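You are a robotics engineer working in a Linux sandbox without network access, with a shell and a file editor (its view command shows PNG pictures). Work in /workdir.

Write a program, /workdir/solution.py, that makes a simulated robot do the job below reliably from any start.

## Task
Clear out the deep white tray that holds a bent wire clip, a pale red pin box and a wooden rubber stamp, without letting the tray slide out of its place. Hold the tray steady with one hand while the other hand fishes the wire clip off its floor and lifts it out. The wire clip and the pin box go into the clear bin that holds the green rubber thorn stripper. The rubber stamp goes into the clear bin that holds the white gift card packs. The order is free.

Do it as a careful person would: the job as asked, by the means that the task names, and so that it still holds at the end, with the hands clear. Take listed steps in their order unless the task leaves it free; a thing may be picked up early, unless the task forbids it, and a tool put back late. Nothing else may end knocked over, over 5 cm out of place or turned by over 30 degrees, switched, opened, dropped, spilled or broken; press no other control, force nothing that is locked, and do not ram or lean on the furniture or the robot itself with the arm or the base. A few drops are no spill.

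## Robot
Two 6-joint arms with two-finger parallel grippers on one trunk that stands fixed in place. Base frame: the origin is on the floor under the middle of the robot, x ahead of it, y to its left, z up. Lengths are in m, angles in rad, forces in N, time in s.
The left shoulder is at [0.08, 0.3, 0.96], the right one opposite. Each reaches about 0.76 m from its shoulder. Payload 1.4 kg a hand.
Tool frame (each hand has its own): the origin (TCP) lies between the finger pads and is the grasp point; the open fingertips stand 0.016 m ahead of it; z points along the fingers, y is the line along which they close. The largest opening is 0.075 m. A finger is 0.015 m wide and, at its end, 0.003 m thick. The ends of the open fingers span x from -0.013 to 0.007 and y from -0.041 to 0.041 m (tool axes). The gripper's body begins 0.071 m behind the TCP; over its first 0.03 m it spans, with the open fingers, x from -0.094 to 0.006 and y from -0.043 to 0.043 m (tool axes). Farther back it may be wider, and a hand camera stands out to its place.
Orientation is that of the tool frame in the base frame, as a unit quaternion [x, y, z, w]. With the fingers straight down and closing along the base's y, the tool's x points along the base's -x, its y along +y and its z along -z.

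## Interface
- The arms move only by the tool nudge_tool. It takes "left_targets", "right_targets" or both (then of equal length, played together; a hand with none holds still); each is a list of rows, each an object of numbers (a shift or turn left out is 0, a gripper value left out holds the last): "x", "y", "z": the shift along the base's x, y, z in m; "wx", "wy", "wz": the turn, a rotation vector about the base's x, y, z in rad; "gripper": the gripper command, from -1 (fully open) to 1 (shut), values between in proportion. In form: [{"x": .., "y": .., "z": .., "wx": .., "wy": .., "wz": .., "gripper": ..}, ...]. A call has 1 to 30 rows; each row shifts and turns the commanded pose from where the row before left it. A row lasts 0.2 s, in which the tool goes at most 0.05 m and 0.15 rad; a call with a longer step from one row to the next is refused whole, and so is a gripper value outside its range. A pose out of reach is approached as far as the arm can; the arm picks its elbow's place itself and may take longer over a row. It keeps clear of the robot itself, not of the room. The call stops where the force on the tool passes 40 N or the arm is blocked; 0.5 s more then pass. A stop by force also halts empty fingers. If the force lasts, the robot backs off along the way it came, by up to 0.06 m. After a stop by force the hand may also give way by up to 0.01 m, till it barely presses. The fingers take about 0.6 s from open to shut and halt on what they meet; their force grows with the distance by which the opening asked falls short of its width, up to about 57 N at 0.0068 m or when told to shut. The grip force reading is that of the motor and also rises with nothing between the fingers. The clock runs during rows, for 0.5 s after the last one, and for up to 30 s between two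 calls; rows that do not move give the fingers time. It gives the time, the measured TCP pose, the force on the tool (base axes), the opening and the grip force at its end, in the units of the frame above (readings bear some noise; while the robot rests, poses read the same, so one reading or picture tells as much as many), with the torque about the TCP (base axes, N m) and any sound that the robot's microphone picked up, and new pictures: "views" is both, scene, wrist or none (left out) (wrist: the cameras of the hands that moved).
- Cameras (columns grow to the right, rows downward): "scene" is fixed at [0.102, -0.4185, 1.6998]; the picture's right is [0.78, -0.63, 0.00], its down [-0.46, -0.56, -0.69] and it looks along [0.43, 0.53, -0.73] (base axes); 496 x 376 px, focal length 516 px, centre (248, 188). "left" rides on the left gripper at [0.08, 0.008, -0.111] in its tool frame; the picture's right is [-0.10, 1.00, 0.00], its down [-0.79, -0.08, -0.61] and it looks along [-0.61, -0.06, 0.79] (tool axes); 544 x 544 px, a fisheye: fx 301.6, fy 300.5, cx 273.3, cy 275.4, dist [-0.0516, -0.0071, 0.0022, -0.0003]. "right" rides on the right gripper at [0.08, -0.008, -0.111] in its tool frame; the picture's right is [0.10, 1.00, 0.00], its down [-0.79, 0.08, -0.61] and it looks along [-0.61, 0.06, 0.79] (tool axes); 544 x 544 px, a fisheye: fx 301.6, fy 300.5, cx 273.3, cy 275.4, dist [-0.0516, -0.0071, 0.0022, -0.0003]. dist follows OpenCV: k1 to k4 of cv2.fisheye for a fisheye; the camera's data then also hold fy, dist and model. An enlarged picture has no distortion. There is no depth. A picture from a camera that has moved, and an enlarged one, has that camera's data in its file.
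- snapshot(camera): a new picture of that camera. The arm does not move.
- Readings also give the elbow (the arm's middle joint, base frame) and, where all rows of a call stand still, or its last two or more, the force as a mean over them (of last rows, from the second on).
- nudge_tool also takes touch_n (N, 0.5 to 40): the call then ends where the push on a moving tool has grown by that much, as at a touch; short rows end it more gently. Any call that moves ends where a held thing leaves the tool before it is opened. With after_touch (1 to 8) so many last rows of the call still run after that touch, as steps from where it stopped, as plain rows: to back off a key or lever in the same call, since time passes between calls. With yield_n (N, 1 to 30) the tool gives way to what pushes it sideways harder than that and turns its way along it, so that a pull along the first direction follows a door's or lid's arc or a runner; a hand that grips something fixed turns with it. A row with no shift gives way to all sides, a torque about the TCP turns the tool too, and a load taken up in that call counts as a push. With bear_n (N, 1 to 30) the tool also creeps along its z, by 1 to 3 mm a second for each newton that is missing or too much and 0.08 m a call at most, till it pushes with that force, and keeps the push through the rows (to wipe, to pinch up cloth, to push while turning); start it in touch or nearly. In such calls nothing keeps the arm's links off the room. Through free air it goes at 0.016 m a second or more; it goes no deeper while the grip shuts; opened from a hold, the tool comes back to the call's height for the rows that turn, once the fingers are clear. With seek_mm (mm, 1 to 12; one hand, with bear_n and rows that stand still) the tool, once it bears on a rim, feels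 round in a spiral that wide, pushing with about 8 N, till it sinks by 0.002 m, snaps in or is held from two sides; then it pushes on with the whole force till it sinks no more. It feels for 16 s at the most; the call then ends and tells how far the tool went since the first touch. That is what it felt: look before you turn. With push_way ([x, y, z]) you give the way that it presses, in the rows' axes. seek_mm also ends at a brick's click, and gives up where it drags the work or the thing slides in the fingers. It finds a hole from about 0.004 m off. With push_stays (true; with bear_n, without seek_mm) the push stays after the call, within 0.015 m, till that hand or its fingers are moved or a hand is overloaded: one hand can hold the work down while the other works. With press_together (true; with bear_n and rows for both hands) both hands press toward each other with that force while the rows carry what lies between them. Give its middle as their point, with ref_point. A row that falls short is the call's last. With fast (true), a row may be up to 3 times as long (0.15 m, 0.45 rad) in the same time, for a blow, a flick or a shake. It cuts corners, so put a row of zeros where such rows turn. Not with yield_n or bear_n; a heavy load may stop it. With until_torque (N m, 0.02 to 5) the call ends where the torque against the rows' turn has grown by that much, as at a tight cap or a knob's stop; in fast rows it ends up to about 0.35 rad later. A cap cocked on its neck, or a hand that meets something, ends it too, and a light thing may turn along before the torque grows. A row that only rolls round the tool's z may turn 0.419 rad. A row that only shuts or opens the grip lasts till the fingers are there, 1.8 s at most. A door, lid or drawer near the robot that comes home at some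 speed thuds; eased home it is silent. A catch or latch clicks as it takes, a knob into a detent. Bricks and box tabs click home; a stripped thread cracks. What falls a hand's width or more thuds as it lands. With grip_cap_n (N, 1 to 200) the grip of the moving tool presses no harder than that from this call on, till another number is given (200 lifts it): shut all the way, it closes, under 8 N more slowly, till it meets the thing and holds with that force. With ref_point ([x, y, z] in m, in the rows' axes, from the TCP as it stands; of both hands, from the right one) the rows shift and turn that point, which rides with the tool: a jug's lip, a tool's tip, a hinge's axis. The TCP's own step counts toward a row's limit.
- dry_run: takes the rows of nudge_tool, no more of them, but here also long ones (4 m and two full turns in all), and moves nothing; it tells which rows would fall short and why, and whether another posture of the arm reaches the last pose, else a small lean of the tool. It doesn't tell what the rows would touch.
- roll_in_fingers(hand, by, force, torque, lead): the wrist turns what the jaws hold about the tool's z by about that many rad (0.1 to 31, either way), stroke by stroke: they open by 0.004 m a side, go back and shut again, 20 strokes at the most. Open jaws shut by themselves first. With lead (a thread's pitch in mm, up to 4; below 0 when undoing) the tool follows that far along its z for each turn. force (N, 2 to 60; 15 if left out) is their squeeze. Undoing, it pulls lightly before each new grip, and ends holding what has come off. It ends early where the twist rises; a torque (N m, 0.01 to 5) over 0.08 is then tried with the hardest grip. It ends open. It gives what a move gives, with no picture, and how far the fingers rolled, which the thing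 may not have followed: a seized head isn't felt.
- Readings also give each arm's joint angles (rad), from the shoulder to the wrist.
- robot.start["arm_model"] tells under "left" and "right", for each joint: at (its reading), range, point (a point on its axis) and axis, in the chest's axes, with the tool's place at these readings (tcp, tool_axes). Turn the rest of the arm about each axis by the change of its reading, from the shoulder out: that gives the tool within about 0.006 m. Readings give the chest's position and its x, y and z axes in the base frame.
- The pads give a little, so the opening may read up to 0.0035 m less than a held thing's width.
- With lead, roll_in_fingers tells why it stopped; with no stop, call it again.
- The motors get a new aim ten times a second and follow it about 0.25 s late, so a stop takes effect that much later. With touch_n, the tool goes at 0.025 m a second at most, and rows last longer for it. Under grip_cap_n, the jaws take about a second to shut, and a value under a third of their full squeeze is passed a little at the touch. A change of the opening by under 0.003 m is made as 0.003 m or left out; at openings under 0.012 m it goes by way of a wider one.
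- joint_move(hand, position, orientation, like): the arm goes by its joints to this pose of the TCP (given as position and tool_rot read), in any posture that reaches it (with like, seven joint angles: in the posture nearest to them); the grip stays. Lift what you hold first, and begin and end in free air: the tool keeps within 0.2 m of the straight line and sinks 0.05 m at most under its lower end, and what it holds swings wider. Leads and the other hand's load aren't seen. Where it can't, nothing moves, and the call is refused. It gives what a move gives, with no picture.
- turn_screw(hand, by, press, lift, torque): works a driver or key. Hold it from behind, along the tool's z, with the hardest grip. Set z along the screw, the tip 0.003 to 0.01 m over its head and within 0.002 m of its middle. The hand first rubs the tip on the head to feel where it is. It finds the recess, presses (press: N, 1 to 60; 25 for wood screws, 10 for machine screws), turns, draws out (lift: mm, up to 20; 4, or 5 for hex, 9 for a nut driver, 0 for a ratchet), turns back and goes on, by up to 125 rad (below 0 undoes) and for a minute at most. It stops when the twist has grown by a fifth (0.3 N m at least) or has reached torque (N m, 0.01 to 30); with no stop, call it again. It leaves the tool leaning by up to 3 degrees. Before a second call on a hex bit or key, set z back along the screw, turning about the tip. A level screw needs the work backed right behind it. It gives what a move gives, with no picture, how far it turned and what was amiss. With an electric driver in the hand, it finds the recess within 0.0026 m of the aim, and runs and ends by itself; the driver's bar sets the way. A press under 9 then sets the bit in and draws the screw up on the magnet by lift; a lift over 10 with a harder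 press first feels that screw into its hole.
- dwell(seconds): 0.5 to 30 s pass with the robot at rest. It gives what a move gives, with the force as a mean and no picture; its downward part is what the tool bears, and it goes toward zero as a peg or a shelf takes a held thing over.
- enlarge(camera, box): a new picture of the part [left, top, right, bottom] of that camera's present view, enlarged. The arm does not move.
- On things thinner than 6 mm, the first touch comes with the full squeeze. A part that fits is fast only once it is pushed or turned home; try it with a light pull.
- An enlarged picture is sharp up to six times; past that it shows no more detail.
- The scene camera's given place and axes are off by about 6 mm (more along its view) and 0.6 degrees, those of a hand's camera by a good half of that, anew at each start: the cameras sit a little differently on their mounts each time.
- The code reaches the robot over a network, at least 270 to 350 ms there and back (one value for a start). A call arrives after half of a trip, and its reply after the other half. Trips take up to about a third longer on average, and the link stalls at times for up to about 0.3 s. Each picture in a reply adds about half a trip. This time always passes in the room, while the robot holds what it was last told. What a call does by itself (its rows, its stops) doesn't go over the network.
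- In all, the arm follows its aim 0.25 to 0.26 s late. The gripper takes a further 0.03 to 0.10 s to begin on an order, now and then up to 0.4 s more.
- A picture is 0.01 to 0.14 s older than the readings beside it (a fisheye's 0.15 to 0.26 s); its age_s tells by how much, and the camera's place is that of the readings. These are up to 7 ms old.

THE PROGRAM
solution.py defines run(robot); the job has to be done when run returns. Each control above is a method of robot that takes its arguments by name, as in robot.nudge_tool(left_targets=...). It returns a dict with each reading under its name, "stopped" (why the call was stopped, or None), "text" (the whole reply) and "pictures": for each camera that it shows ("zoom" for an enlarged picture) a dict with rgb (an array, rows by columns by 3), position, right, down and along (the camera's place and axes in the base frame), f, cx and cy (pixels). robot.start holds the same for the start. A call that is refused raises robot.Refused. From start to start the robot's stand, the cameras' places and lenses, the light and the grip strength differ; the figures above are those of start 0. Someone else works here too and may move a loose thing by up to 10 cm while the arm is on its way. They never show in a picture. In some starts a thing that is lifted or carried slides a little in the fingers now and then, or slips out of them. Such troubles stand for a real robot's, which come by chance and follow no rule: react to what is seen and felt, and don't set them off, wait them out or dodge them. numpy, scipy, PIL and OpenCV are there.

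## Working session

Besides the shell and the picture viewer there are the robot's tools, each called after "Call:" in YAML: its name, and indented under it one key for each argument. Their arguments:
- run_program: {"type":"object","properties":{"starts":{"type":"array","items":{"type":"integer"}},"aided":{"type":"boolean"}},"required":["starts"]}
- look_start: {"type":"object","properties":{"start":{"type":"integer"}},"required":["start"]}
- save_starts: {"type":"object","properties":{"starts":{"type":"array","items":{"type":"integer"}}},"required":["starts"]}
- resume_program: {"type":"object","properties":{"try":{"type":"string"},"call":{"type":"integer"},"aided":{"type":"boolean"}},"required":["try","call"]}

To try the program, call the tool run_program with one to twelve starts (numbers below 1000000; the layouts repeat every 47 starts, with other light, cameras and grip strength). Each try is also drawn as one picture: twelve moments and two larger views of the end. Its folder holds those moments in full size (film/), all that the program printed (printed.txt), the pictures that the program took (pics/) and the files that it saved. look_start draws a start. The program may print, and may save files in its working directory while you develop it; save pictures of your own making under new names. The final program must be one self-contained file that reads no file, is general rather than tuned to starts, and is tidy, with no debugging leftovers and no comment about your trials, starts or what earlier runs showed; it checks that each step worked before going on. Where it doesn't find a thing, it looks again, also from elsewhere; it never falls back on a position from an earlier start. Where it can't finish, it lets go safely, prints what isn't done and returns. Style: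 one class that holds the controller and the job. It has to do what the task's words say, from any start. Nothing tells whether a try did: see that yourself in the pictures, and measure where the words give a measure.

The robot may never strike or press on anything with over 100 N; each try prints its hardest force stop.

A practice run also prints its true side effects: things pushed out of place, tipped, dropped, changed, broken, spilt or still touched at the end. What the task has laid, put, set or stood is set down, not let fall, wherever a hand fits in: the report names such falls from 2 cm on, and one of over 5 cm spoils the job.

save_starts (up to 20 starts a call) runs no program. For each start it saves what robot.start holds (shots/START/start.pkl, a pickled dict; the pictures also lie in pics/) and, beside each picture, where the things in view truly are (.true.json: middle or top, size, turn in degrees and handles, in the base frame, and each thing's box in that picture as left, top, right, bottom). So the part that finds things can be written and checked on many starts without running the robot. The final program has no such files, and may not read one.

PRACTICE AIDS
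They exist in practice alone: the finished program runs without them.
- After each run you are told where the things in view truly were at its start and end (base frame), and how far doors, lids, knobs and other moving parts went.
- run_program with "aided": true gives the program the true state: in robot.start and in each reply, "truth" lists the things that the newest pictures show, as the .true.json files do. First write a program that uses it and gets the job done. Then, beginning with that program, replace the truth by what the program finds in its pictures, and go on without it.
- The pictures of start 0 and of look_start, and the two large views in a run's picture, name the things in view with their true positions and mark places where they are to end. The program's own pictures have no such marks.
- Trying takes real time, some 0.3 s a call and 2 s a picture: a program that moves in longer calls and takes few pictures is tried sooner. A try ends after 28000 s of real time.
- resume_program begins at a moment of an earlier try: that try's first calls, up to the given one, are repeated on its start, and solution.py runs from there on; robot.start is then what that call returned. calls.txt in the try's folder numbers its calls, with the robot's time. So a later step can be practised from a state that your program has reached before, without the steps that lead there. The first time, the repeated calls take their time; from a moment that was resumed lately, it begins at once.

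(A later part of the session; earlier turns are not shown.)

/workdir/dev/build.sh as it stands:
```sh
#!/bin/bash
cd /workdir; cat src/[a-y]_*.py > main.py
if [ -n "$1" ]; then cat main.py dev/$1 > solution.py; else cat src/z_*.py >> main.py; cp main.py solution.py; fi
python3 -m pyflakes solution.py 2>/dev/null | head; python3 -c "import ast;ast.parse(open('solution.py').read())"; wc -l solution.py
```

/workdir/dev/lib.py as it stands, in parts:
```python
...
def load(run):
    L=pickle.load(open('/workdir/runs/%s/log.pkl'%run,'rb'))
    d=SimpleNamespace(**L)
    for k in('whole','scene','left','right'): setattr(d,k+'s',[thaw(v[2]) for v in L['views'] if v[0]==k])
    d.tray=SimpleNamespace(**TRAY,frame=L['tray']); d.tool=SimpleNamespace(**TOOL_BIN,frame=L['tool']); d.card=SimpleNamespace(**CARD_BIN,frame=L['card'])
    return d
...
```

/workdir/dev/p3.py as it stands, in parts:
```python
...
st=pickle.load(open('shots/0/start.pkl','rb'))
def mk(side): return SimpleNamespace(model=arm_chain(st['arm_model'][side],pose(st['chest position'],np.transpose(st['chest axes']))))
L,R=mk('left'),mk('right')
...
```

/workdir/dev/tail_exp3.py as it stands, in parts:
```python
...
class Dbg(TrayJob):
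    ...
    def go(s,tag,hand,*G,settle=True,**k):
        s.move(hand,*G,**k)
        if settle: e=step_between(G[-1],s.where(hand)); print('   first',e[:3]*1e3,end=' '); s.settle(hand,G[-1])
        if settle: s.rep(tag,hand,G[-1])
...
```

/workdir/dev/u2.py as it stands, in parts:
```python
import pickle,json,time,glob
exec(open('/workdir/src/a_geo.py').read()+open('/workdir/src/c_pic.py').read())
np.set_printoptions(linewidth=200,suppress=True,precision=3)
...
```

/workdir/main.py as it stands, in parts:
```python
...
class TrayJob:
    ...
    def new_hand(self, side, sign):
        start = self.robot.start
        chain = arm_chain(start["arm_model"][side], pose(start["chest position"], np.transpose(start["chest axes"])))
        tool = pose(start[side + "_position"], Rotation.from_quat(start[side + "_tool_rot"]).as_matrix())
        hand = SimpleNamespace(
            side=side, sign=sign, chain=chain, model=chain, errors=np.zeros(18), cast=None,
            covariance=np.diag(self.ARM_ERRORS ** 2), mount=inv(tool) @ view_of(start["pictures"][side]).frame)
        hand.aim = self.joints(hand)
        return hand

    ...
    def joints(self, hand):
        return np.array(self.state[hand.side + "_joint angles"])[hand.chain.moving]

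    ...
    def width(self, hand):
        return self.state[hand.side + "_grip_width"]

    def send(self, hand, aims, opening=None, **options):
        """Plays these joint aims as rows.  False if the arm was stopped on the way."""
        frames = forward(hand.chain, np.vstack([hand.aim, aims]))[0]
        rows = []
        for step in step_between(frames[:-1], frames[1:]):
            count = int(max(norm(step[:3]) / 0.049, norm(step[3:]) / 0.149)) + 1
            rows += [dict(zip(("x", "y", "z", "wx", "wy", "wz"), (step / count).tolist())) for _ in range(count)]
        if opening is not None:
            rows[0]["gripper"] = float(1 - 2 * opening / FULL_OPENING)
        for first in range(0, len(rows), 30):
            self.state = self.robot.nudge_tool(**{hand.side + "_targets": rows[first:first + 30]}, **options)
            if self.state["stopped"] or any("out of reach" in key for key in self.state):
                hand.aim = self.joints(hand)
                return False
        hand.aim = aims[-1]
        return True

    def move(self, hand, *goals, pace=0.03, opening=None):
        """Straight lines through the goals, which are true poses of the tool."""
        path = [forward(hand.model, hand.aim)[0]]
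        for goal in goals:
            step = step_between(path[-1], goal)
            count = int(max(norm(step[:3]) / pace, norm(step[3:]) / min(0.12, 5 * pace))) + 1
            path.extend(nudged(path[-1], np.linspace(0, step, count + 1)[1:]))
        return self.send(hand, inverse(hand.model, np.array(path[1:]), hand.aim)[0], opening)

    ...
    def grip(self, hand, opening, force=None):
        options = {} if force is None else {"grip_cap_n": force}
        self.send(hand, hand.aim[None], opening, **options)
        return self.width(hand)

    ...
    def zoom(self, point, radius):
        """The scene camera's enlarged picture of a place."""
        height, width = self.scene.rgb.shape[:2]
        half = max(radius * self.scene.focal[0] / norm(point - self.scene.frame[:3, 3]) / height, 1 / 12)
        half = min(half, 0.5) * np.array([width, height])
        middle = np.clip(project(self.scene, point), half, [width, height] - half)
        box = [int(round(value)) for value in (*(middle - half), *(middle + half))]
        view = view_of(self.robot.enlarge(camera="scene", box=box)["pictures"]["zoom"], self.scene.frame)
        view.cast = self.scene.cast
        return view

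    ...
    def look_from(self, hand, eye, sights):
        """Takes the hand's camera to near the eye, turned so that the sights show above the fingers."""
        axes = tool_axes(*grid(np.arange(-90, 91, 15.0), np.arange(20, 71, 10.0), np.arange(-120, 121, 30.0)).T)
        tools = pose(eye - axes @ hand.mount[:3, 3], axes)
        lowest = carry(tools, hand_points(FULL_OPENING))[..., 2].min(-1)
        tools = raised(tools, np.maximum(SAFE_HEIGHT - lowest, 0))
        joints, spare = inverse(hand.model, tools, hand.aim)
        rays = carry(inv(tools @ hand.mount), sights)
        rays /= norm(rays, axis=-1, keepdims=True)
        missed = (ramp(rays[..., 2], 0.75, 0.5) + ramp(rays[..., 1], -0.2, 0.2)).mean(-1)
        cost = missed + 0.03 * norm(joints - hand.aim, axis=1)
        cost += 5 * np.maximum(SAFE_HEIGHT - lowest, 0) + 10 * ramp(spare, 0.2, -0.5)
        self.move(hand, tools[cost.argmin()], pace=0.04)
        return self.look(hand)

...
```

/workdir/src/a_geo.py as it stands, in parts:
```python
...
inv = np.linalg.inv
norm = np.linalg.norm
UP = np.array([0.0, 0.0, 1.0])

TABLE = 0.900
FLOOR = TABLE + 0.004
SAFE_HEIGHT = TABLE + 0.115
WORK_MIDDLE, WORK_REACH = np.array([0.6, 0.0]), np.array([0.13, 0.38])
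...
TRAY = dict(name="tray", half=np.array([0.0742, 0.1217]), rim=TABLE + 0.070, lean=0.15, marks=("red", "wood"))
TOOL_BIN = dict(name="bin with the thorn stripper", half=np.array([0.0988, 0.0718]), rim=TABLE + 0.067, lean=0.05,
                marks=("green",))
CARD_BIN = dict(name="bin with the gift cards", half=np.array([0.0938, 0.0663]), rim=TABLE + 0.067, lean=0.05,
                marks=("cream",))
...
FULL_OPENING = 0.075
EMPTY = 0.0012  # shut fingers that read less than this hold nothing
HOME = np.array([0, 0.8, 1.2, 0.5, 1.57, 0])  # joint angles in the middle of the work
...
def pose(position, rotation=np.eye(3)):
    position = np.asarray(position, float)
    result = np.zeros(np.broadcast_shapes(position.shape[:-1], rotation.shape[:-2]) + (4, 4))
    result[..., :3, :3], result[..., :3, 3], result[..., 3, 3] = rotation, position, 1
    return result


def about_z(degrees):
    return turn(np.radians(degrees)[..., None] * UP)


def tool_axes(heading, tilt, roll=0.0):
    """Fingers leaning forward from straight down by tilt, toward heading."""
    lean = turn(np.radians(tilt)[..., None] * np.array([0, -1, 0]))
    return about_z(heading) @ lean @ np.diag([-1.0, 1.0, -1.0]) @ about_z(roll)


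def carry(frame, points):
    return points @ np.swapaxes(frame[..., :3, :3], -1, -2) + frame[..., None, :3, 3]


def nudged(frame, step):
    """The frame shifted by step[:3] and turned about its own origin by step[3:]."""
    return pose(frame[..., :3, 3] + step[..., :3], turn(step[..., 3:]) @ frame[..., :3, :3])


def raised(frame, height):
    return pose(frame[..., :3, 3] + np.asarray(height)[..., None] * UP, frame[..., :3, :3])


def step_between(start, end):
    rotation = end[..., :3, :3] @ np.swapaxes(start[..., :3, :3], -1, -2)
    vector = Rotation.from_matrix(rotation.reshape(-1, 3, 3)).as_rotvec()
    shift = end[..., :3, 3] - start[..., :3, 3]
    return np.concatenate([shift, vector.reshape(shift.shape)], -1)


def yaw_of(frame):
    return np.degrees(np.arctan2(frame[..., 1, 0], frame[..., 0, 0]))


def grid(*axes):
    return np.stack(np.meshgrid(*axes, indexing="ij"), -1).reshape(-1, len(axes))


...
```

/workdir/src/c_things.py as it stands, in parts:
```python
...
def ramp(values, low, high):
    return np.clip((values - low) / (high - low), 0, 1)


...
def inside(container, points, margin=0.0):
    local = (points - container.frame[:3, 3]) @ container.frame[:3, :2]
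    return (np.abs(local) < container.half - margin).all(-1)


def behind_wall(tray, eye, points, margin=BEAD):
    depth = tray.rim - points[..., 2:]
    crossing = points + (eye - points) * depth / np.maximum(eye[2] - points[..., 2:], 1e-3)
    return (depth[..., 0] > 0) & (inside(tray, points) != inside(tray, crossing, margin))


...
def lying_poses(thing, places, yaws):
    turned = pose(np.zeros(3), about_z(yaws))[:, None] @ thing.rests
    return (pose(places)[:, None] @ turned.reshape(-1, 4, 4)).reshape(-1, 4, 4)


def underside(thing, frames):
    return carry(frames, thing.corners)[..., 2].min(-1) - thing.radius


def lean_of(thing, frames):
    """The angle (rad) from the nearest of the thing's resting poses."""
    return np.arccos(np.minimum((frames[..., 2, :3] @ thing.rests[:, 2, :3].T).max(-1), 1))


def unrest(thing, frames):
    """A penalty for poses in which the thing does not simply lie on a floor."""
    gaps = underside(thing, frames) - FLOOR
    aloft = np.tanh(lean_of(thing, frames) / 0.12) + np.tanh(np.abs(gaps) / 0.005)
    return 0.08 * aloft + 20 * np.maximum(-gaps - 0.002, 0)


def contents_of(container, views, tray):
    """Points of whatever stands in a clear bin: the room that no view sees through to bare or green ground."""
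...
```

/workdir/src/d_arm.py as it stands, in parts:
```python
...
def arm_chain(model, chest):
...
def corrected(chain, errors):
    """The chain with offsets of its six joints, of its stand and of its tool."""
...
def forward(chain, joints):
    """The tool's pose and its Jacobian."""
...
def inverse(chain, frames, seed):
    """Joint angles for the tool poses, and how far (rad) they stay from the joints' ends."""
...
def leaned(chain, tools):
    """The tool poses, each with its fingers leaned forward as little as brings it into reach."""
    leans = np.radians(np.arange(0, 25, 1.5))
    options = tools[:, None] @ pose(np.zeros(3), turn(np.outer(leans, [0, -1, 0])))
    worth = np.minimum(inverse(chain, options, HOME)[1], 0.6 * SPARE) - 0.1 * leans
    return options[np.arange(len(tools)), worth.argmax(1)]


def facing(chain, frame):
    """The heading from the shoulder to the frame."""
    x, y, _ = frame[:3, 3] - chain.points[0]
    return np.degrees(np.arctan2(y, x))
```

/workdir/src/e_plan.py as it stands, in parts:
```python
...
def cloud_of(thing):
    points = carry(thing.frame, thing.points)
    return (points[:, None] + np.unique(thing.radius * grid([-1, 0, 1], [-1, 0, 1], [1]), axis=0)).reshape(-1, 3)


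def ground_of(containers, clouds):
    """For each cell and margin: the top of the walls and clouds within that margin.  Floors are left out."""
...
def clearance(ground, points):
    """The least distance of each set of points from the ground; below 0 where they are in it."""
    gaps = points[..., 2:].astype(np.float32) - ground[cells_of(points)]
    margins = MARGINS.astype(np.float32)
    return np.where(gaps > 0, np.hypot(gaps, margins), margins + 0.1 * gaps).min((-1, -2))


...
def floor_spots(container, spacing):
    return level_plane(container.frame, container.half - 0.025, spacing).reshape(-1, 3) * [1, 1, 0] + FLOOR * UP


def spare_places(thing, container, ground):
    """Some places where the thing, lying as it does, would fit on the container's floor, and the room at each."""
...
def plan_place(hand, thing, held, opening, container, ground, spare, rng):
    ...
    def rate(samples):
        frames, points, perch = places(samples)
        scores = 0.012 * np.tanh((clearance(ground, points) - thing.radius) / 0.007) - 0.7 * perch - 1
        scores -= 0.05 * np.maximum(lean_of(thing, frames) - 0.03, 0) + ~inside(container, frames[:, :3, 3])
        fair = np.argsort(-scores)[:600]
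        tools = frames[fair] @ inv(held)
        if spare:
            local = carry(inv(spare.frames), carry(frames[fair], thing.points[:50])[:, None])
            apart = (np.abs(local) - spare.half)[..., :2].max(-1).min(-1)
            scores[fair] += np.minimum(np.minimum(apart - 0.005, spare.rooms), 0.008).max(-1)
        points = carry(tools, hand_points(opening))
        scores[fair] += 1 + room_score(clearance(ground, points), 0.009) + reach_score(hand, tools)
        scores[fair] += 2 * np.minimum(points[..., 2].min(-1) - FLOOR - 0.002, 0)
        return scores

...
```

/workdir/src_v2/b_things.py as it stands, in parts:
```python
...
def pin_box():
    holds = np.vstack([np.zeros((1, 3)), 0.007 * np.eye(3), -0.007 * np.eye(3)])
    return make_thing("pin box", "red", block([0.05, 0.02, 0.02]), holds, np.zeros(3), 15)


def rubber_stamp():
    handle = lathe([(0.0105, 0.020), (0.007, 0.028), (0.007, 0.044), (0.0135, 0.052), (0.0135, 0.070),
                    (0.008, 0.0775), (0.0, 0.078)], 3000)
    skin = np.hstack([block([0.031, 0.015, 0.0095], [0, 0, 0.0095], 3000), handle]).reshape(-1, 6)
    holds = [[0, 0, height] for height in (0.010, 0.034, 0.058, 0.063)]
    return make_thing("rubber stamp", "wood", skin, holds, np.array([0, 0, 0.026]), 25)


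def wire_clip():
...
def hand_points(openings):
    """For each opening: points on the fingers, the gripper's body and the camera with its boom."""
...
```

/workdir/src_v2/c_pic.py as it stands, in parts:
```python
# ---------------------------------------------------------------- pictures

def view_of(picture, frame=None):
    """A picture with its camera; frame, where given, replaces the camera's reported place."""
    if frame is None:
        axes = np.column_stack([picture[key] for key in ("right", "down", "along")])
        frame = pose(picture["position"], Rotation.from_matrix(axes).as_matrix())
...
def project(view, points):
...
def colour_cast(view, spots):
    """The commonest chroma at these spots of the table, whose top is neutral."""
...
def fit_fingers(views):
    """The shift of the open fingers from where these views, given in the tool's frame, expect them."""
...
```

View /workdir/view/m.png

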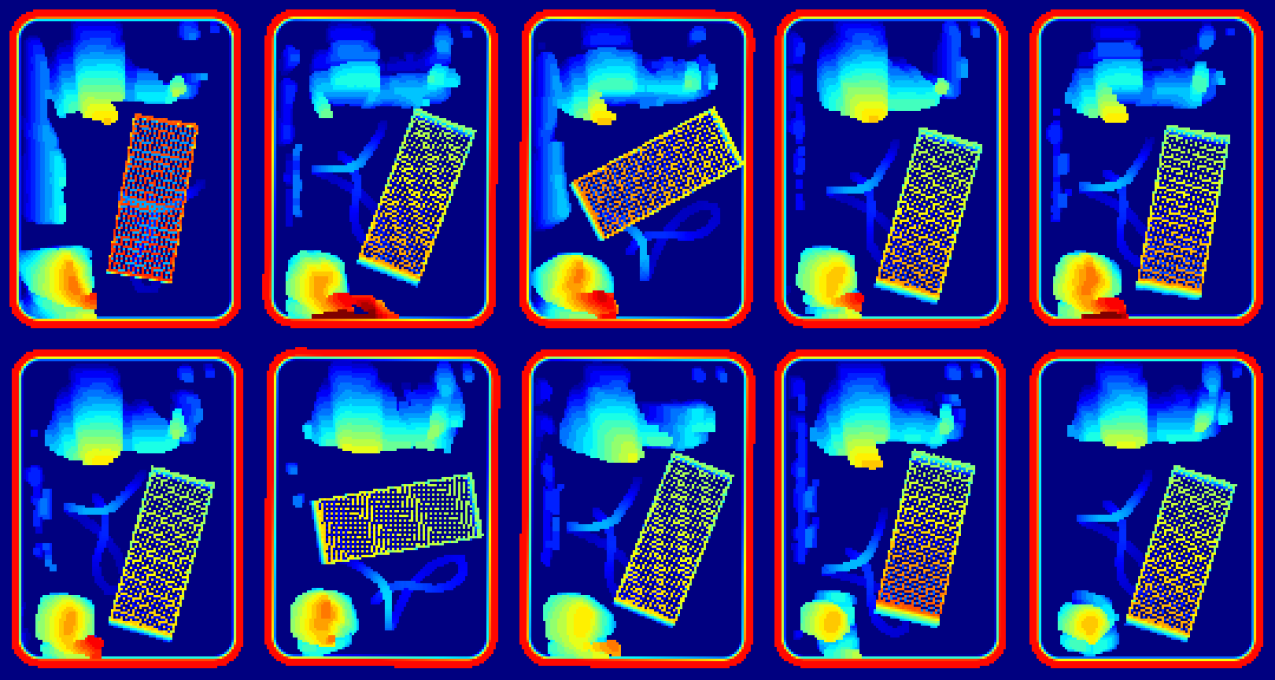

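```bash
cd /workdir && python3 - <<'E'
s=open('src/e_plan.py').read()
s=s.replace('scores[fair] += np.minimum(np.minimum(apart - 0.005, spare.rooms), 0.008).max(-1)','scores[fair] += 2 * np.minimum(np.minimum(apart - 0.004, spare.rooms), 0.008).max(-1)')
s=s.replace('scores -= 0.05 * np.maximum(lean_of(thing, frames) - 0.03, 0)','scores -= 0.1 * np.maximum(lean_of(thing, frames) - 0.03, 0)')
open('src/e_plan.py','w').write(s)
E
time python3 dev/p3.py
```

```text
16 [ 10  77 928] h16 t37 | 17 [-41 -15] h40 t35 p0 l3 cl 13 9  ||  25 [ -3 -15 927] h-0 t35 | -4 [ -5 -14] h-52 t34 p18 l2 cl -0 10  ||  
17 [ 12  78 927] h21 t36 | 35 [-12  16] h-46 t36 p0 l2 cl 11 8  ||  25 [ -4 -15 930] h-0 t41 | 7 [-25 -23] h-25 t40 p3 l2 cl -0 10  ||  
16 [ 11  77 927] h20 t36 | 22 [-42 -14] h46 t35 p0 l2 cl 15 8  ||  25 [ -2 -15 932] h-0 t42 | 1 [ -7 -12] h-71 t40 p11 l2 cl -0 8  ||  
16 [ 12  78 927] h19 t36 | 31 [-22  14] h-46 t36 p0 l1 cl 12 9  ||  25 [  3 -15 926] h0 t42 | 6 [-30 -22] h-27 t40 p2 l2 cl -0 8  ||  
16 [ 14  78 926] h24 t38 | 33 [-24  15] h-42 t38 p0 l2 cl 9 9  ||  25 [ -3 -15 932] h0 t34 | 7 [-31 -23] h-18 t32 p3 l2 cl 0 9  ||  
16 [ 10  77 931] h19 t33 | 26 [-15  14] h-57 t33 p0 l1 cl 10 10  ||  25 [ -4 -15 930] h0 t33 | 10 [-36 -24] h-12 t32 p0 l1 cl 1 6  ||  
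17 [ 10  77 929] h18 t35 | 31 [-10  19] h-57 t35 p0 l1 cl 8 8  ||  25 [  0 -15 927] h0 t43 | 12 [-30 -25] h-14 t42 p0 l1 cl 4 4  ||  
17 [  8  76 932] h17 t30 | 34 [-26  15] h-49 t30 p0 l1 cl 8 12  ||  25 [ -3 -15 932] h-0 t36 | 7 [-32 -23] h-17 t35 p3 l2 cl 0 9  ||  
16 [ 10  77 930] h19 t36 | 24 [-48  18] h-37 t35 p0 l2 cl 4 4  ||  25 [  2 -15 926] h-0 t44 | 8 [-15 -19] h-10 t39 p0 l6 cl 4 9  ||  
16 [  9  76 930] h19 t37 | 35 [-17  15] h-47 t36 p0 l2 cl 14 8  ||  25 [ -5 -15 931] h0 t31 | 7 [-37 -22] h-12 t30 p3 l2 cl -0 9  ||  
real	0m54.106s
user	0m50.435s
sys	0m4.365s
```

View /workdir/view/m.png

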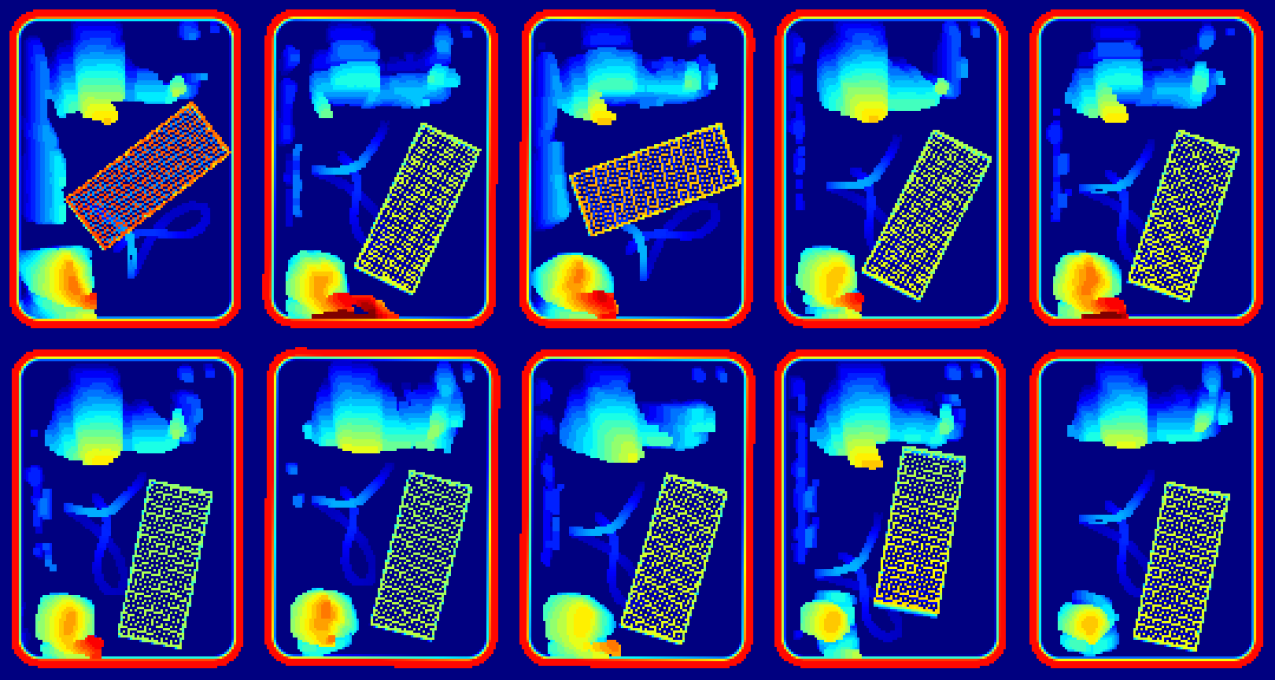

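```bash
cd /workdir && cat > src/f_job.py <<'E'
# ---------------------------------------------------------------- the controller and the job

class Setback(Exception):
    """A step that did not work."""


class TrayJob:
    ROUNDS = 5
    # Spread of the errors of an arm: its joints, its stand (shift, turn), its tool (shift, turn).
    ARM_ERRORS = np.r_[np.radians([1.2, 2.5, 2.8, 3.0, 1.5, 3.0]), [0.009] * 3, np.radians([0.5] * 3),
                       [0.0015] * 3, np.radians([0.5] * 3)]
    TRAY_ERRORS = np.r_[0.005, 0.005, 0.012, np.radians([0.6, 0.6, 1.5])]
    # How far a thing may shift and turn in the fingers, in the tool's axes.
    SLIDE = np.array([0.008, 0.003, 0.008, 0.12, 0.3, 0.12])
    RELEASE = 0.013
    WALL_OPENING = 0.032

    def __init__(self, robot):
        self.robot, self.state = robot, robot.start
        self.rng = np.random.default_rng(0)
        self.hands = self.left, self.right = self.new_hand("left", 1), self.new_hand("right", -1)
        self.scene = view_of(robot.start["pictures"]["scene"])
        self.containers = [SimpleNamespace(**shape, frame=None, contents=np.zeros((0, 3)))
                           for shape in (TRAY, TOOL_BIN, CARD_BIN)]
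        self.tray, tool_bin, card_bin = self.containers
        self.things = [rubber_stamp(), wire_clip(), pin_box()]
        self.clip = self.things[1]
        for thing, container in zip(self.things, (card_bin, tool_bin, tool_bin)):
            thing.bin, thing.done = container, False
        self.holder = None

    def new_hand(self, side, sign):
        start = self.robot.start
        chain = arm_chain(start["arm_model"][side], pose(start["chest position"], np.transpose(start["chest axes"])))
        tool = pose(start[side + "_position"], Rotation.from_quat(start[side + "_tool_rot"]).as_matrix())
        hand = SimpleNamespace(
            side=side, sign=sign, chain=chain, model=chain, errors=np.zeros(18), cast=None, load=None,
            covariance=np.diag(self.ARM_ERRORS ** 2), mount=inv(tool) @ view_of(start["pictures"][side]).frame)
        hand.aim = self.joints(hand)
        return hand

    # ------------------------------------------------------------ moving

    def joints(self, hand):
        return np.array(self.state[hand.side + "_joint angles"])[hand.chain.moving]

    def where(self, hand):
        return forward(hand.model, self.joints(hand))[0]

    def aimed(self, hand):
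        return forward(hand.model, hand.aim)[0]

    def width(self, hand):
        return self.state[hand.side + "_grip_width"]

    def send(self, hand, aims, opening=None, **options):
        """Plays these joint aims as rows."""
        frames = forward(hand.chain, np.vstack([hand.aim, aims]))[0]
        rows = []
        for step in step_between(frames[:-1], frames[1:]):
            count = int(max(norm(step[:3]) / 0.049, norm(step[3:]) / 0.149)) + 1
            rows += [dict(zip(("x", "y", "z", "wx", "wy", "wz"), (step / count).tolist())) for _ in range(count)]
        if opening is not None:
            rows[0]["gripper"] = float(np.clip(1 - 2 * opening / FULL_OPENING, -1, 1))
        for first in range(0, len(rows), 30):
            self.state = self.robot.nudge_tool(**{hand.side + "_targets": rows[first:first + 30]}, **options)
            if self.state["stopped"] or any("out of reach" in key for key in self.state):
                hand.aim = self.joints(hand)
                raise Setback(f"the {hand.side} arm stopped: {self.state['stopped'] or 'out of reach'}")
        hand.aim = aims[-1]

    def move(self, hand, *goals, pace=0.04, opening=None):
        """Straight lines through the goals, which are true poses of the tool."""
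        path = [self.aimed(hand)]
        for goal in goals:
            step = step_between(path[-1], goal)
            count = int(max(norm(step[:3]) / pace, norm(step[3:]) / min(0.12, 5 * pace))) + 1
            path.extend(nudged(path[-1], np.linspace(0, step, count + 1)[1:]))
        self.send(hand, inverse(hand.model, leaned(hand.model, np.array(path[1:])), HOME)[0], opening)

    def settle(self, hand, goal, tolerance=0.002, press=0.012):
        """Leads the soft arm by as much as it trails, downward by press at most.  Gives what is still lacking."""
        goal = leaned(hand.model, goal[None])[0]
        limit = np.repeat([0.015, 0.07], 3)
        for _ in range(4):
            error = step_between(self.where(hand), goal)
            if norm(error[:3]) < tolerance and norm(error[3:]) < 15 * tolerance:
                break
            lead = np.clip(step_between(self.where(hand), self.aimed(hand)), -limit, limit)
            lead[2] = max(lead[2], -press)
            self.move(hand, nudged(goal, lead), pace=np.clip(norm(error[:3]) / 4, 0.004, 0.015))
        return goal[:3, 3] - self.where(hand)[:3, 3]

    def lower(self, hand, goal, press=0.012):
        """Comes down on the goal by stages, and ends where something is in the way.  Gives the height left."""
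        for height in (0.035, 0.012):
            if self.where(hand)[2, 3] > goal[2, 3] + height + 0.005:
                if norm(self.settle(hand, raised(goal, height), 0.003 + height / 20)) > 0.008:
                    return self.where(hand)[2, 3] - goal[2, 3]
        return -self.settle(hand, goal, press=press)[2]

    def above(self, hand, tool):
        """The pose raised until the hand and its load clear all that stands on the table."""
        points = hand_points(FULL_OPENING)
        if hand.load:
            points = np.vstack([points, carry(hand.held, hand.load.corners)])
        for _ in range(2):
            tool = raised(tool, max(SAFE_HEIGHT - carry(leaned(hand.model, tool[None]), points)[..., 2].min(), 0))
        return tool

    def rise(self, hand):
        if self.above(hand, self.where(hand))[2, 3] > self.where(hand)[2, 3] + 0.01:
            self.move(hand, self.above(hand, self.aimed(hand)), pace=0.015)

    def hover(self, hand, tool, opening):
        """Takes the open hand to a little above the pose, from where its camera still sees the tray's rim."""
        self.rise(hand)
        tools = leaned(hand.model, raised(tool, np.arange(0.13, 0, -0.005)))
        clear = clearance(self.ground(), carry(tools, hand_points(opening))) > 0.004
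        clear &= clearance(self.ground(), carry(raised(tools, -0.025), hand_points(FULL_OPENING * 0 + opening))) > 0.002
        clear &= (tools @ hand.mount)[:, 2, 3] > self.tray.rim + 0.06
        low = raised(tool, 0.13 - 0.005 * max(np.cumprod(clear).sum() - 1, 0))
        self.move(hand, self.above(hand, low), opening=opening)
        self.move(hand, low, pace=0.015)

    def grip(self, hand, opening, force=None):
        self.send(hand, hand.aim[None], opening, **({"grip_cap_n": force} if force else {}))
        return self.width(hand)

    def park(self, hand):
        rest = pose([0.35, 0.3 * hand.sign, TABLE + 0.16], tool_axes(0.0, 45.0))
        if norm(step_between(self.aimed(hand), rest)) > 0.05:
            if self.where(hand)[0, 3] > TABLE_EDGE:
                self.rise(hand)
            self.move(hand, rest, opening=FULL_OPENING)

    # ------------------------------------------------------------ looking

    def zoom(self, point, radius):
        """The scene camera's enlarged picture of a place."""
        height, width = self.scene.rgb.shape[:2]
        half = max(radius * self.scene.focal[0] / norm(point - self.scene.frame[:3, 3]) / height, 1 / 12)
        half = min(half, 0.5) * np.array([width, height])
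        middle = np.clip(project(self.scene, point), half, [width, height] - half)
        box = [int(round(value)) for value in (*(middle - half), *(middle + half))]
        view = view_of(self.robot.enlarge(camera="scene", box=box)["pictures"]["zoom"], self.scene.frame)
        view.cast = self.scene.cast
        return view

    def look(self, hand):
        """A picture from the hand's camera."""
        self.send(hand, hand.aim[None], views="wrist")
        picture = self.state["pictures"][hand.side]
        if hand.cast is None:
            pictures = (self.robot.start["pictures"][hand.side], picture)
            hand.mount = pose(-fit_fingers([view_of(each, hand.mount) for each in pictures])) @ hand.mount
        view, spots = view_of(picture, self.where(hand) @ hand.mount), TABLE_SPOTS
        view.anchored = self.tray.frame is not None and self.anchor(hand, view)
        if view.anchored:
            spots = spots[~inside(self.tray, spots, -0.01) & ~behind_wall(self.tray, view.frame[:3, 3], spots, -0.01)]
        if hand.cast is None:
            hand.cast = colour_cast(view, spots)
        view.cast = hand.cast
        return view

    def anchor(self, hand, view):
        """Corrects the model of the arm, and the view's place, by the tray's rim if the view shows it."""
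        tray = self.tray.frame
        cameras = [forward(corrected(hand.chain, hand.errors + change), self.joints(hand))[0] @ hand.mount
                   for change in 1e-5 * np.eye(18)]
        effect = step_between(tray, view.frame @ inv(cameras) @ tray).T / 1e-5
        hand.covariance[:6, :6] += np.radians(0.25) ** 2 * np.eye(6)
        fit = fit_rim(view, tray, effect @ hand.covariance @ effect.T, self.rng)
        if fit.score < 40:
            return False
        rows = fit.jacobian[fit.seen] @ effect
        gain = hand.covariance @ rows.T @ inv(rows @ hand.covariance @ rows.T + 4 * np.eye(len(rows)))
        hand.errors = hand.errors + gain @ fit.jacobian[fit.seen] @ fit.step
        hand.covariance = hand.covariance - gain @ rows @ hand.covariance
        hand.model = corrected(hand.chain, hand.errors)
        view.frame = self.where(hand) @ hand.mount
        return True

    def look_from(self, hand, eye, sights):
        """Takes the hand's camera to near the eye, turned so that the sights show above the fingers."""
        axes = tool_axes(*grid(np.arange(-90, 91, 15.0), np.arange(20, 71, 10.0), np.arange(-120, 121, 30.0)).T)
        tools = pose(eye - axes @ hand.mount[:3, 3], axes)
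        lift = np.maximum(SAFE_HEIGHT + 0.01 - carry(tools, hand_points(FULL_OPENING))[..., 2].min(-1), 0)
        tools = raised(tools, lift)
        joints, spare = inverse(hand.model, tools, hand.aim)
        rays = carry(inv(tools @ hand.mount), np.vstack(sights))
        rays /= norm(rays, axis=-1, keepdims=True)
        missed = (ramp(rays[..., 2], 0.75, 0.5) + ramp(rays[..., 1], -0.2, 0.2)).mean(-1)
        cost = missed + 0.03 * norm(joints - hand.aim, axis=1) + 5 * lift + 10 * ramp(spare, 0.2, -0.5)
        self.move(hand, tools[cost.argmin()], opening=FULL_OPENING)
        return self.look(hand)

    # ------------------------------------------------------------ finding

    def guesses(self, container, others):
        """Where the container may be: at its last place, or where the scene camera or a hand's camera shows it."""
        if container.frame is not None:
            yield container.frame
        marks = () if container is self.tray and container.frame is not None else container.marks
        for hand in (None, *self.hands):
            if hand:
                middle = np.array([*WORK_MIDDLE, TABLE])
                view = self.look_from(hand, middle + [-0.15, 0.12 * hand.sign, 0.36], [TABLE_SPOTS[::97]])
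                self.park(hand)
            else:
                view = self.scene = view_of(self.robot.snapshot(camera="scene")["pictures"]["scene"], self.scene.frame)
                view.cast = colour_cast(view, TABLE_SPOTS)
            yaws = np.arange(-90, 90, 3.0)
            yield find_outline([view], container, WORK_MIDDLE, WORK_REACH, yaws, 0.002, marks, others).frame

    def outline_near(self, container, frame, views):
        return find_outline(views, container, frame[:2, 3], np.full(2, 0.02), yaw_of(frame) + np.arange(-8, 9) / 2, 0.001)

    def survey(self):
        """Parks the hands and finds the tray and the bins."""
        for hand in self.hands:
            self.park(hand)
        for count, container in enumerate(self.containers):
            for guess in self.guesses(container, self.containers[:count]):
                view = self.zoom(guess[:3, 3], norm(container.half) + 0.015)
                found = self.outline_near(container, guess, [view])
                if found.score > 0.38:
                    break
            else:
                raise Setback(f"the {container.name} was not found")
            container.frame, container.views = found.frame, [view]
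            if container is self.tray:
                fit = fit_rim(view, found.frame, np.diag(self.TRAY_ERRORS ** 2), self.rng)
                seen = nudged(found.frame, fit.step)
                container.frame = pose([*seen[:2, 3], container.rim], about_z(yaw_of(seen)))
                view.frame = self.scene.frame = container.frame @ inv(seen) @ self.scene.frame

    def inspect(self, hand, container):
        """Looks into the tray, and from three sides into the bin to learn what stands in it."""
        side = np.array([1, hand.sign, 1])
        in_tray, in_bin = (carry(each.frame, grid([-1, 0, 1], [-1, 0, 1], [-1]) * [*each.half, 0.03])
                           for each in (self.tray, container))
        for eye in ([-0.07, 0.13, 0.2], [-0.12, 0.04, 0.23]):
            view = self.look_from(hand, self.tray.frame[:3, 3] + side * eye, [in_tray])
            if view.anchored:
                break
        else:
            raise Setback(f"the {hand.side} camera does not show the tray where it was")
        self.tray.views.append(view)
        for eye, sights in (([-0.06, -0.13, 0.155], [in_bin]), ([-0.17, 0, 0.125], [in_bin, in_bin, in_tray]),
                            ([-0.02, 0.13, 0.145], [in_bin, in_bin, in_tray])):
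            container.views.append(self.look_from(hand, container.frame[:3, 3] + side * eye, sights))
        container.frame = self.outline_near(container, container.frame, container.views).frame
        container.contents = carry(inv(container.frame), contents_of(container, [view, *container.views], self.tray))

    def search(self, thing, views, spots):
        """The best match for the thing, lying at one of the spots or where it last was."""
        seeds = lying_poses(thing, spots, np.arange(0, 360, 15.0))
        if thing.frame is not None:
            seeds = np.concatenate([seeds, [thing.frame] * 10])
        return fit_thing(thing, views, seeds, lambda frames: unrest(thing, frames), self.tray, self.rng)

    def find(self, thing, hand):
        """Looks for the thing in the tray and in its bin, then all about them."""
        fits = [self.search(thing, each.views, floor_spots(each, 0.01)) for each in (self.tray, thing.bin)]
        best = max(fits, key=lambda fit: fit.matches.mean())
        if best.matches.mean() < 0.45:
            raise Setback(f"the {thing.name} was not found")
        thing.frame = best.frame
        thing.done = self.lies_in(thing.bin, thing)

    def lies_in(self, container, thing):
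        return inside(container, thing.frame[:3, 3], 0.005) and thing.frame[2, 3] < container.rim - 0.005

    def ground(self, without=None):
        """The model of what a hand must keep clear of."""
        clouds = [carry(container.frame, container.contents) for container in self.containers]
        clouds += [cloud_of(thing) for thing in self.things if thing.frame is not None and thing is not without]
        if self.holder:
            clouds.append(carry(self.where(self.holder), hand_points(np.linspace(0, 0.02, 3))).reshape(-1, 3))
        return ground_of(self.containers, clouds)

    # ------------------------------------------------------------ the steps of the job

    def choose_place(self, hand, thing, held, width, container):
        ground = self.ground(without=thing)
        later = [other for other in self.things
                 if other is not thing and other.bin is container and not other.done and other.frame is not None]
        spare = spare_places(later[0], container, ground) if later else None
        return plan_place(hand, thing, held, width + self.RELEASE, container, ground, spare, self.rng)

    def choose_grip(self, hand, thing):
        """The grip with which the thing can best be both taken and set down."""
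        sector = facing(hand.model, thing.frame) + np.array([-70, 70])
        grips = plan_grips(hand, thing, sector, self.ground(), self.ground(without=thing), self.rng)
        grips = [grip for grip in grips[:3] if grip.score > max(grips[0].score - 0.008, -0.01)]
        if not grips:
            raise Setback(f"there is no room to grip the {thing.name}")
        if len(grips) > 1:
            for grip in grips:
                place = self.choose_place(hand, thing, inv(grip.tool) @ thing.frame, grip.width, thing.bin)
                grip.score += 0.5 * place.score
        return max(grips, key=lambda grip: grip.score)

    def hold_tray(self, hand, grip):
        """Pinches the tray's wall, out of the way of the other hand's grip."""
        avoid = carry(raised(grip.tool, np.array([0, 0.05, 0.1])), hand_points(grip.opening)).reshape(-1, 3)
        hold = plan_wall_grip(hand, self.tray, self.WALL_OPENING, self.ground(), avoid)
        if hold.score < -0.01:
            raise Setback("there is no room to hold the tray")
        self.hover(hand, hold.tool, self.WALL_OPENING)
        if not self.look(hand).anchored:
            raise Setback(f"the {hand.side} camera does not show the tray where it was")
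        self.holder = hand
        if self.lower(hand, hold.tool) > 0.004:
            raise Setback("the hand did not get down over the tray's wall")
        if not EMPTY < self.grip(hand, 0, 10) < 0.009:
            raise Setback("the fingers did not close on the tray's wall")

    def release_tray(self):
        if self.holder:
            self.grip(self.holder, self.WALL_OPENING)
            self.rise(self.holder)
            self.holder = None

    def approach(self, hand, thing, grip):
        """Hovers over the thing until a close look shows it where it was planned for.  Gives the final grip."""
        home = self.tray if inside(self.tray, thing.frame[:3, 3]) else thing.bin
        views = home.views
        for _ in range(3):
            self.hover(hand, grip.tool, grip.opening)
            fresh = [self.look(hand), self.zoom(thing.frame[:3, 3], 0.13)]
            anew = self.search(thing, fresh, floor_spots(home, 0.01))
            kept = fit_thing(thing, fresh + views, thing.frame[None], lambda frames: unrest(thing, frames),
                             self.tray, self.rng)
            if anew.matches.sum() < 0.7:
                break
            if kept.matches[:2].sum() > anew.matches.sum() - 0.3:
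                thing.frame = kept.frame
                sector = grip.heading + np.array([-8, 8])
                return plan_grips(hand, thing, sector, self.ground(), self.ground(without=thing), self.rng)[0]
            thing.frame, views = anew.frame, fresh
            grip = self.choose_grip(hand, thing)
        raise Setback(f"the {thing.name} is no longer where it was")

    def pick(self, hand, thing, grip):
        self.settle(hand, raised(grip.tool, self.where(hand)[2, 3] - grip.tool[2, 3]), 0.004)
        self.grip(hand, grip.opening)
        if self.lower(hand, grip.tool) > 0.005:
            raise Setback(f"the hand did not get down to the {thing.name}")
        hand.held = inv(self.where(hand)) @ thing.frame
        width = self.grip(hand, 0, thing.squeeze)
        if width < EMPTY or abs(width - grip.width) > 0.009:
            self.grip(hand, grip.opening)
            raise Setback(f"the fingers missed the {thing.name}")
        hand.load = thing
        self.rise(hand)

    def check_load(self, hand):
        """Sees how the thing now sits in the fingers.  Gives the views."""
        thing = hand.load
        views = [self.look(hand), self.zoom(self.where(hand)[:3, 3] - 0.04 * UP, 0.14)]
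        if self.width(hand) < EMPTY:
            raise Setback(f"the {thing.name} slipped out of the fingers")
        tool = self.where(hand)

        def slid(frames):
            return 0.01 * ((step_between(np.eye(4), inv(tool) @ frames @ inv(hand.held)) / self.SLIDE) ** 2).sum(-1)

        seeds = tool @ nudged(np.eye(4), 1.3 * self.SLIDE * self.rng.normal(size=(3000, 6))) @ hand.held
        fit = fit_thing(thing, views, seeds, slid, self.tray, self.rng)
        if fit.matches.sum() > 0.5:
            hand.held = inv(tool) @ fit.frame
        return views

    def set_down(self, hand, container):
        """Carries the load over the container, lowers it until it rests, and lets go."""
        thing = hand.load
        place = self.choose_place(hand, thing, hand.held, self.width(hand), container)
        self.move(hand, self.above(hand, self.aimed(hand)), self.above(hand, place.tool), pace=0.025)
        views = self.check_load(hand)
        place = self.choose_place(hand, thing, hand.held, self.width(hand), container)
        self.move(hand, self.above(hand, place.tool), pace=0.02)
        left = self.lower(hand, raised(place.tool, -min(place.perch, 0.008)), press=0.008)
        if left > 0.022:
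            raise Setback(f"something is in the way of the {thing.name}")
        thing.frame = self.where(hand) @ hand.held
        self.grip(hand, self.width(hand) + self.RELEASE + 0.001)
        hand.load = None
        self.rise(hand)

    def transfer(self, thing):
        self.survey()
        hand, other = self.hands if thing.bin.frame[1, 3] > self.tray.frame[1, 3] else self.hands[::-1]
        self.inspect(hand, thing.bin)
        self.find(thing, hand)
        if thing.done:
            return
        for each in self.things:
            if each is not thing and not each.done:
                fit = self.search(each, self.tray.views, floor_spots(self.tray, 0.01))
                each.frame = fit.frame if fit.matches.mean() > 0.45 else None
        grip = self.choose_grip(hand, thing)
        if thing is self.clip and inside(self.tray, thing.frame[:3, 3]):
            self.hold_tray(other, grip)
        self.pick(hand, thing, self.approach(hand, thing, grip))
        self.check_load(hand)
        self.set_down(hand, thing.bin)
        self.release_tray()
        thing.done = True

    def let_go(self):
        """Frees both hands; a load goes back into the tray."""
        for hand in self.hands:
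            if hand.load and self.width(hand) > EMPTY:
                self.rise(hand)
                self.set_down(hand, self.tray)
            hand.load = None
        self.release_tray()

    def run(self):
        for _ in range(self.ROUNDS):
            for thing in self.things:
                if not thing.done:
                    try:
                        self.transfer(thing)
                    except Setback as setback:
                        print(f"Setback: {setback}.")
                        self.let_go()
            if all(thing.done for thing in self.things):
                break
        for hand in self.hands:
            self.park(hand)
E
printf '\n\ndef run(robot):\n    TrayJob(robot).run()\n' | tail -n +3 > src/z_run.py; printf '\n\n' >> src/f_job.py
python3 - <<'E'
def sub(f,a,b,n=1):
    s=open(f).read(); assert s.count(a)>=1,(f,a); open(f,'w').write(s.replace(a,b) if n==0 else s.replace(a,b,n))
sub('/workdir/src/a_geo.py','TABLE = 0.900\n','TABLE, TABLE_EDGE = 0.900, 0.43\n')
sub('/workdir/src/c_pic.py','''# ---------------------------------------------------------------- pictures

''','''# ---------------------------------------------------------------- pictures

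TABLE_SPOTS = grid(np.arange(0.48, 0.85, 0.004), np.arange(-0.45, 0.45, 0.004), [TABLE])


''')
sub('/workdir/src/f_job.py','''        clear = clearance(self.ground(), carry(tools, hand_points(opening))) > 0.004
        clear &= clearance(self.ground(), carry(raised(tools, -0.025), hand_points(FULL_OPENING * 0 + opening))) > 0.002
''','''        clear = clearance(self.ground(), carry(raised(tools, -0.012), hand_points(opening))) > 0.012
''')
E
cat > dev/dbg.py <<'E'
import pickle,time,traceback
np.set_printoptions(linewidth=200,suppress=True,precision=1)
LOG=open('log.txt','w'); FITS=[]; JOB=None
def P(*a,**k): print(*a,**k,file=LOG); LOG.flush()
def ht(T):
    z=T[:3,2]; return 'h%.0f t%.0f'%(np.degrees(np.arctan2(z[1],z[0])),np.degrees(np.arccos(-z[2])))
def rel(T,c=None): return ((T[:3,3]-(c or JOB.tray).frame[:3,3]*[1,1,0])*1e3).round().astype(int)
def vid(v): return getattr(v,'id',-1)
_ft,_fo,_fr,_pg,_pp,_pw=fit_thing,find_outline,fit_rim,plan_grips,plan_place,plan_wall_grip
def fit_thing(thing,views,seeds,penalty,tray,rng):
    t=time.process_time();f=_ft(thing,views,seeds,penalty,tray,rng)
    tr=JOB.truth.get(thing.name.split()[-1]);e=''
    if tr and 'tray' in JOB.truth:
        p=carry(f.frame,thing.points);mid=(p.min(0)+p.max(0))/2
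        e=' err %s y%.0f t%.0f'%(((mid-tray.frame[:3,3]*[1,1,0]-(np.array(tr['centre'])-np.array(JOB.truth['tray']['centre'])*[1,1,0]))*1e3).round(),tr['yaw'],tr['tilt'])
    P('   fit',thing.name,[vid(v) for v in views],'n',len(seeds),rel(f.frame),'yaw %.0f lean %.0f gap %.0f'%(yaw_of(f.frame),np.degrees(lean_of(thing,f.frame)),1e3*(underside(thing,f.frame)-FLOOR)),'m',(f.matches*100).round().astype(int),'%.1fs'%(time.process_time()-t)+e)
    FITS.append((thing.name,[vid(v) for v in views],f.frame,f.matches,tray.frame));return f
def find_outline(views,shape,*a):
    f=_fo(views,shape,*a);P('   outline',shape.name[-12:],[vid(v) for v in views],'%.2f'%f.score,f.frame[:2,3]*1e3,'%.1f'%yaw_of(f.frame));return f
def fit_rim(*a):
    f=_fr(*a);JOB.lastfit=f;return f
def plan_grips(hand,thing,sector,g,g0,rng):
    G=_pg(hand,thing,sector,g,g0,rng)
    P('   grips',*['%.0f %s %s o%.0f w%.0f c%.0f |'%(p.score*1e3,rel(p.tool),ht(p.tool),p.opening*1e3,p.width*1e3,1e3*clearance(g,carry(p.tool,hand_points(p.opening)))) for p in G[:3]]);return G
def plan_place(hand,thing,held,op,c,g,spare,rng):
    q=_pp(hand,thing,held,op,c,g,spare,rng);F=q.tool@held
    P('   place %.0f'%(q.score*1e3),rel(F,c),ht(q.tool),'perch %.0f lean %.0f cl %.0f %.0f'%(q.perch*1e3,np.degrees(lean_of(thing,F)),1e3*clearance(g,carry(F,thing.points)),1e3*clearance(g,carry(q.tool,hand_points(op)))))
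    JOB.plans.append((thing.name,F,q.tool,op,c.frame,(g[...,0]*1e4).astype(np.uint16)));return q
def plan_wall_grip(*a):
    w=_pw(*a);P('   wall %.0f'%(w.score*1e3),rel(w.tool),ht(w.tool));return w
class Spy:
    def __init__(s,robot): s.r=robot;s.start=robot.start;s.Refused=robot.Refused;s.n=0
    def __getattr__(s,k):
        def call(**a):
            s.n+=1;r=getattr(s.r,k)(**a);JOB.see(r);return r
        return call
class Dbg(TrayJob):
    def __init__(s,robot):
        global JOB
        JOB=s;s.log=[];s.views=[];s.truth={};s.plans=[];s.see(robot.start);super().__init__(Spy(robot))
    def see(s,r):
        t=r.get('truth') or []
        if isinstance(t,dict): t=t.get('things',[])
        for x in t:
            k={'ribbon tray':'tray'}.get(x['name'],x['name'].split()[-1] if x['name'] in('rubber stamp','bent wire clip','pin box') else x['name'])
            old=s.truth.get(k);s.truth[k]=x
            if old and k in('tray','tool bin','card bin','stamp','clip','box','lace roll') and (norm(np.subtract(old['centre'],x['centre']))>.0025): P('   TRUTH',k,np.multiply(old['centre'],1e3),'->',np.multiply(x['centre'],1e3),x['yaw'],x['tilt'])
        if 'text' in r and 'time_s' in r:
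            L=[l for l in r['text'].split('\n') if l and not l.startswith(('left_','right_','chest','time_s','truth')) and 'allow a turn' not in l and 'picture' not in l]
            if L: P('   TEXT',str(L)[:300])
    def send(s,hand,aims,opening=None,**o):
        a0=hand.aim;q0=s.joints(hand)
        try: super().send(hand,aims,opening,**o)
        finally: s.log.append(dict(h=hand.side,a0=a0,q0=q0,aims=aims,q=s.joints(hand),T=s.where(hand),A=s.aimed(hand),r={k:v for k,v in s.state.items() if k!='pictures'},o=o,op=opening,n=s.robot.n))
    def keep(s,kind,v,T):
        v.id=len(s.views);s.views.append((kind,s.robot.n,{**vars(v),'rgb':np.nan_to_num(v.rgb).astype(np.uint8)},T));return v
    def look(s,hand):
        p=s.where(hand);v=super().look(hand);d=step_between(p,s.where(hand));s.keep(hand.side,v,s.where(hand))
        P('  look',v.id,hand.side,'call',s.robot.n,'sc %.0f'%s.lastfit.score,d[:3]*1e3,np.degrees(d[3:]));return v
    def zoom(s,p,r): return s.keep('scene',super().zoom(p,r),None)
    def settle(s,hand,goal,*a,**k):
        n=s.robot.n;e=super().settle(hand,goal,*a,**k)
        P('  settle',rel(goal),'calls',s.robot.n-n,'lack',e*1e3,'lead',step_between(s.where(hand),s.aimed(hand))[:3]*1e3,s.state[hand.side+'_ft_force']);return e
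    def grip(s,hand,o,f=None):
        p=s.where(hand);w=super().grip(hand,o,f);P('  grip %.0f -> %.1f'%(o*1e3,w*1e3),s.state[hand.side+'_grasp_force'],'moved',step_between(p,s.where(hand))[:3]*1e3);return w
    def check_load(s,hand):
        h=hand.held;v=super().check_load(hand);d=step_between(np.eye(4),hand.held@inv(h));P('  slid',d[:3]*1e3,np.degrees(d[3:]),'w',s.width(hand));return v
    def save(s): pickle.dump(dict(log=s.log,views=s.views,fits=FITS,plans=s.plans,tray=s.tray.frame,tool=s.containers[1].frame,card=s.containers[2].frame,scene=s.scene.frame,err={h.side:h.errors for h in s.hands}),open('log.pkl','wb'))
def wrap(name):
    def f(s,*a,**k):
        P(name,*[getattr(x,'name',getattr(x,'side','')) for x in a],'t%.0f'%s.state['time_s'],'call',s.robot.n)
        try: return getattr(TrayJob,name)(s,*a,**k)
        except Setback as e: P('SETBACK in',name,e);raise
    setattr(Dbg,name,f)
for n in 'transfer survey inspect find hold_tray release_tray approach pick set_down let_go confirm scour'.split():
    if hasattr(TrayJob,n): wrap(n)
def run(robot):
    j=Dbg(robot)
    try: j.run()
    finally: j.save();P('END t%.0f'%j.state['time_s'],[t.done for t in j.things])
E
dev/build.sh dbg.py
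```

```text
1294 solution.py
```

Call:
run_program:
  starts: [0]
  aided: true

```text
start 0: the program ran to its end; ended at 547 s after 236 calls; force stops 0; side effects: pearl ribbon tipped; picture: runs/011_start0/film.png
truly, at the start (base frame, m): rubber stamp middle [0.54, -0.005, 0.943], turned 0.0 degrees; card bin middle [0.56, -0.135, 0.934], turned 90.0 degrees; ribbon tray middle [0.54, 0.07, 0.936], turned 90.0 degrees; bent wire clip middle [0.547, 0.125, 0.913], turned 90.0 degrees; tool bin middle [0.56, 0.285, 0.934], turned 90.0 degrees; pin box middle [0.54, 0.055, 0.924], turned 0.0 degrees; gold ring middle [0.529, -0.179, 0.912], turned -150.0 degrees; lace roll middle [0.488, 0.325, 0.921], turned 89.0 degrees; gold ring middle [0.528, -0.165, 0.915], turned -90.0 degrees; gold ring middle [0.527, -0.156, 0.909], turned 150.0 degrees; gold ring middle [0.529, -0.156, 0.912], turned -130.0 degrees; ring tub middle [0.54, -0.167, 0.926], turned 90.0 degrees; gold ring middle [0.552, -0.17, 0.915], turned -110.0 degrees; key bunch middle [0.603, -0.251, 0.908], turned 0.0 degrees; gold ring middle [0.551, -0.156, 0.912], turned -170.0 degrees; gift card pack middle [0.54, -0.128, 0.942], turned 90.0 degrees
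truly, at the end (base frame, m): rubber stamp middle [0.612, -0.159, 0.943], turned 75.0 degrees; card bin middle [0.56, -0.135, 0.934], turned 90.0 degrees; ribbon tray middle [0.536, 0.076, 0.936], turned 95.0 degrees; bent wire clip middle [0.503, 0.302, 0.915], turned 52.0 degrees; tool bin middle [0.557, 0.286, 0.934], turned 90.0 degrees; pin box middle [0.585, 0.272, 0.938], turned 59.0 degrees; lace roll middle [0.481, 0.329, 0.925], turned 91.0 degrees; thorn stripper middle [0.546, 0.286, 0.906], turned 89.0 degrees; gold ring middle [0.528, -0.166, 0.915], turned -90.0 degrees; ring tub middle [0.54, -0.167, 0.926], turned 90.0 degrees; gold ring middle [0.529, -0.157, 0.912], turned -130.0 degrees; gift card pack middle [0.54, -0.128, 0.942], turned 90.0 degrees; stub wire bundle middle [0.581, 0.344, 0.909], turned 90.0 degrees; gift card pack middle [0.54, -0.111, 0.947], turned 90.0 degrees; key bunch middle [0.603, -0.251, 0.908], turned 0.0 degrees; wire paddle middle [0.605, 0.286, 0.912], turned 89.0 degrees
  return _nanquantile_unchecked(
Setback: the wire clip is no longer where it was.
Setback: the wire clip is no longer where it was.
Setback: the wire clip is no longer where it was.
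Setback: the wire clip is no longer where it was.
```

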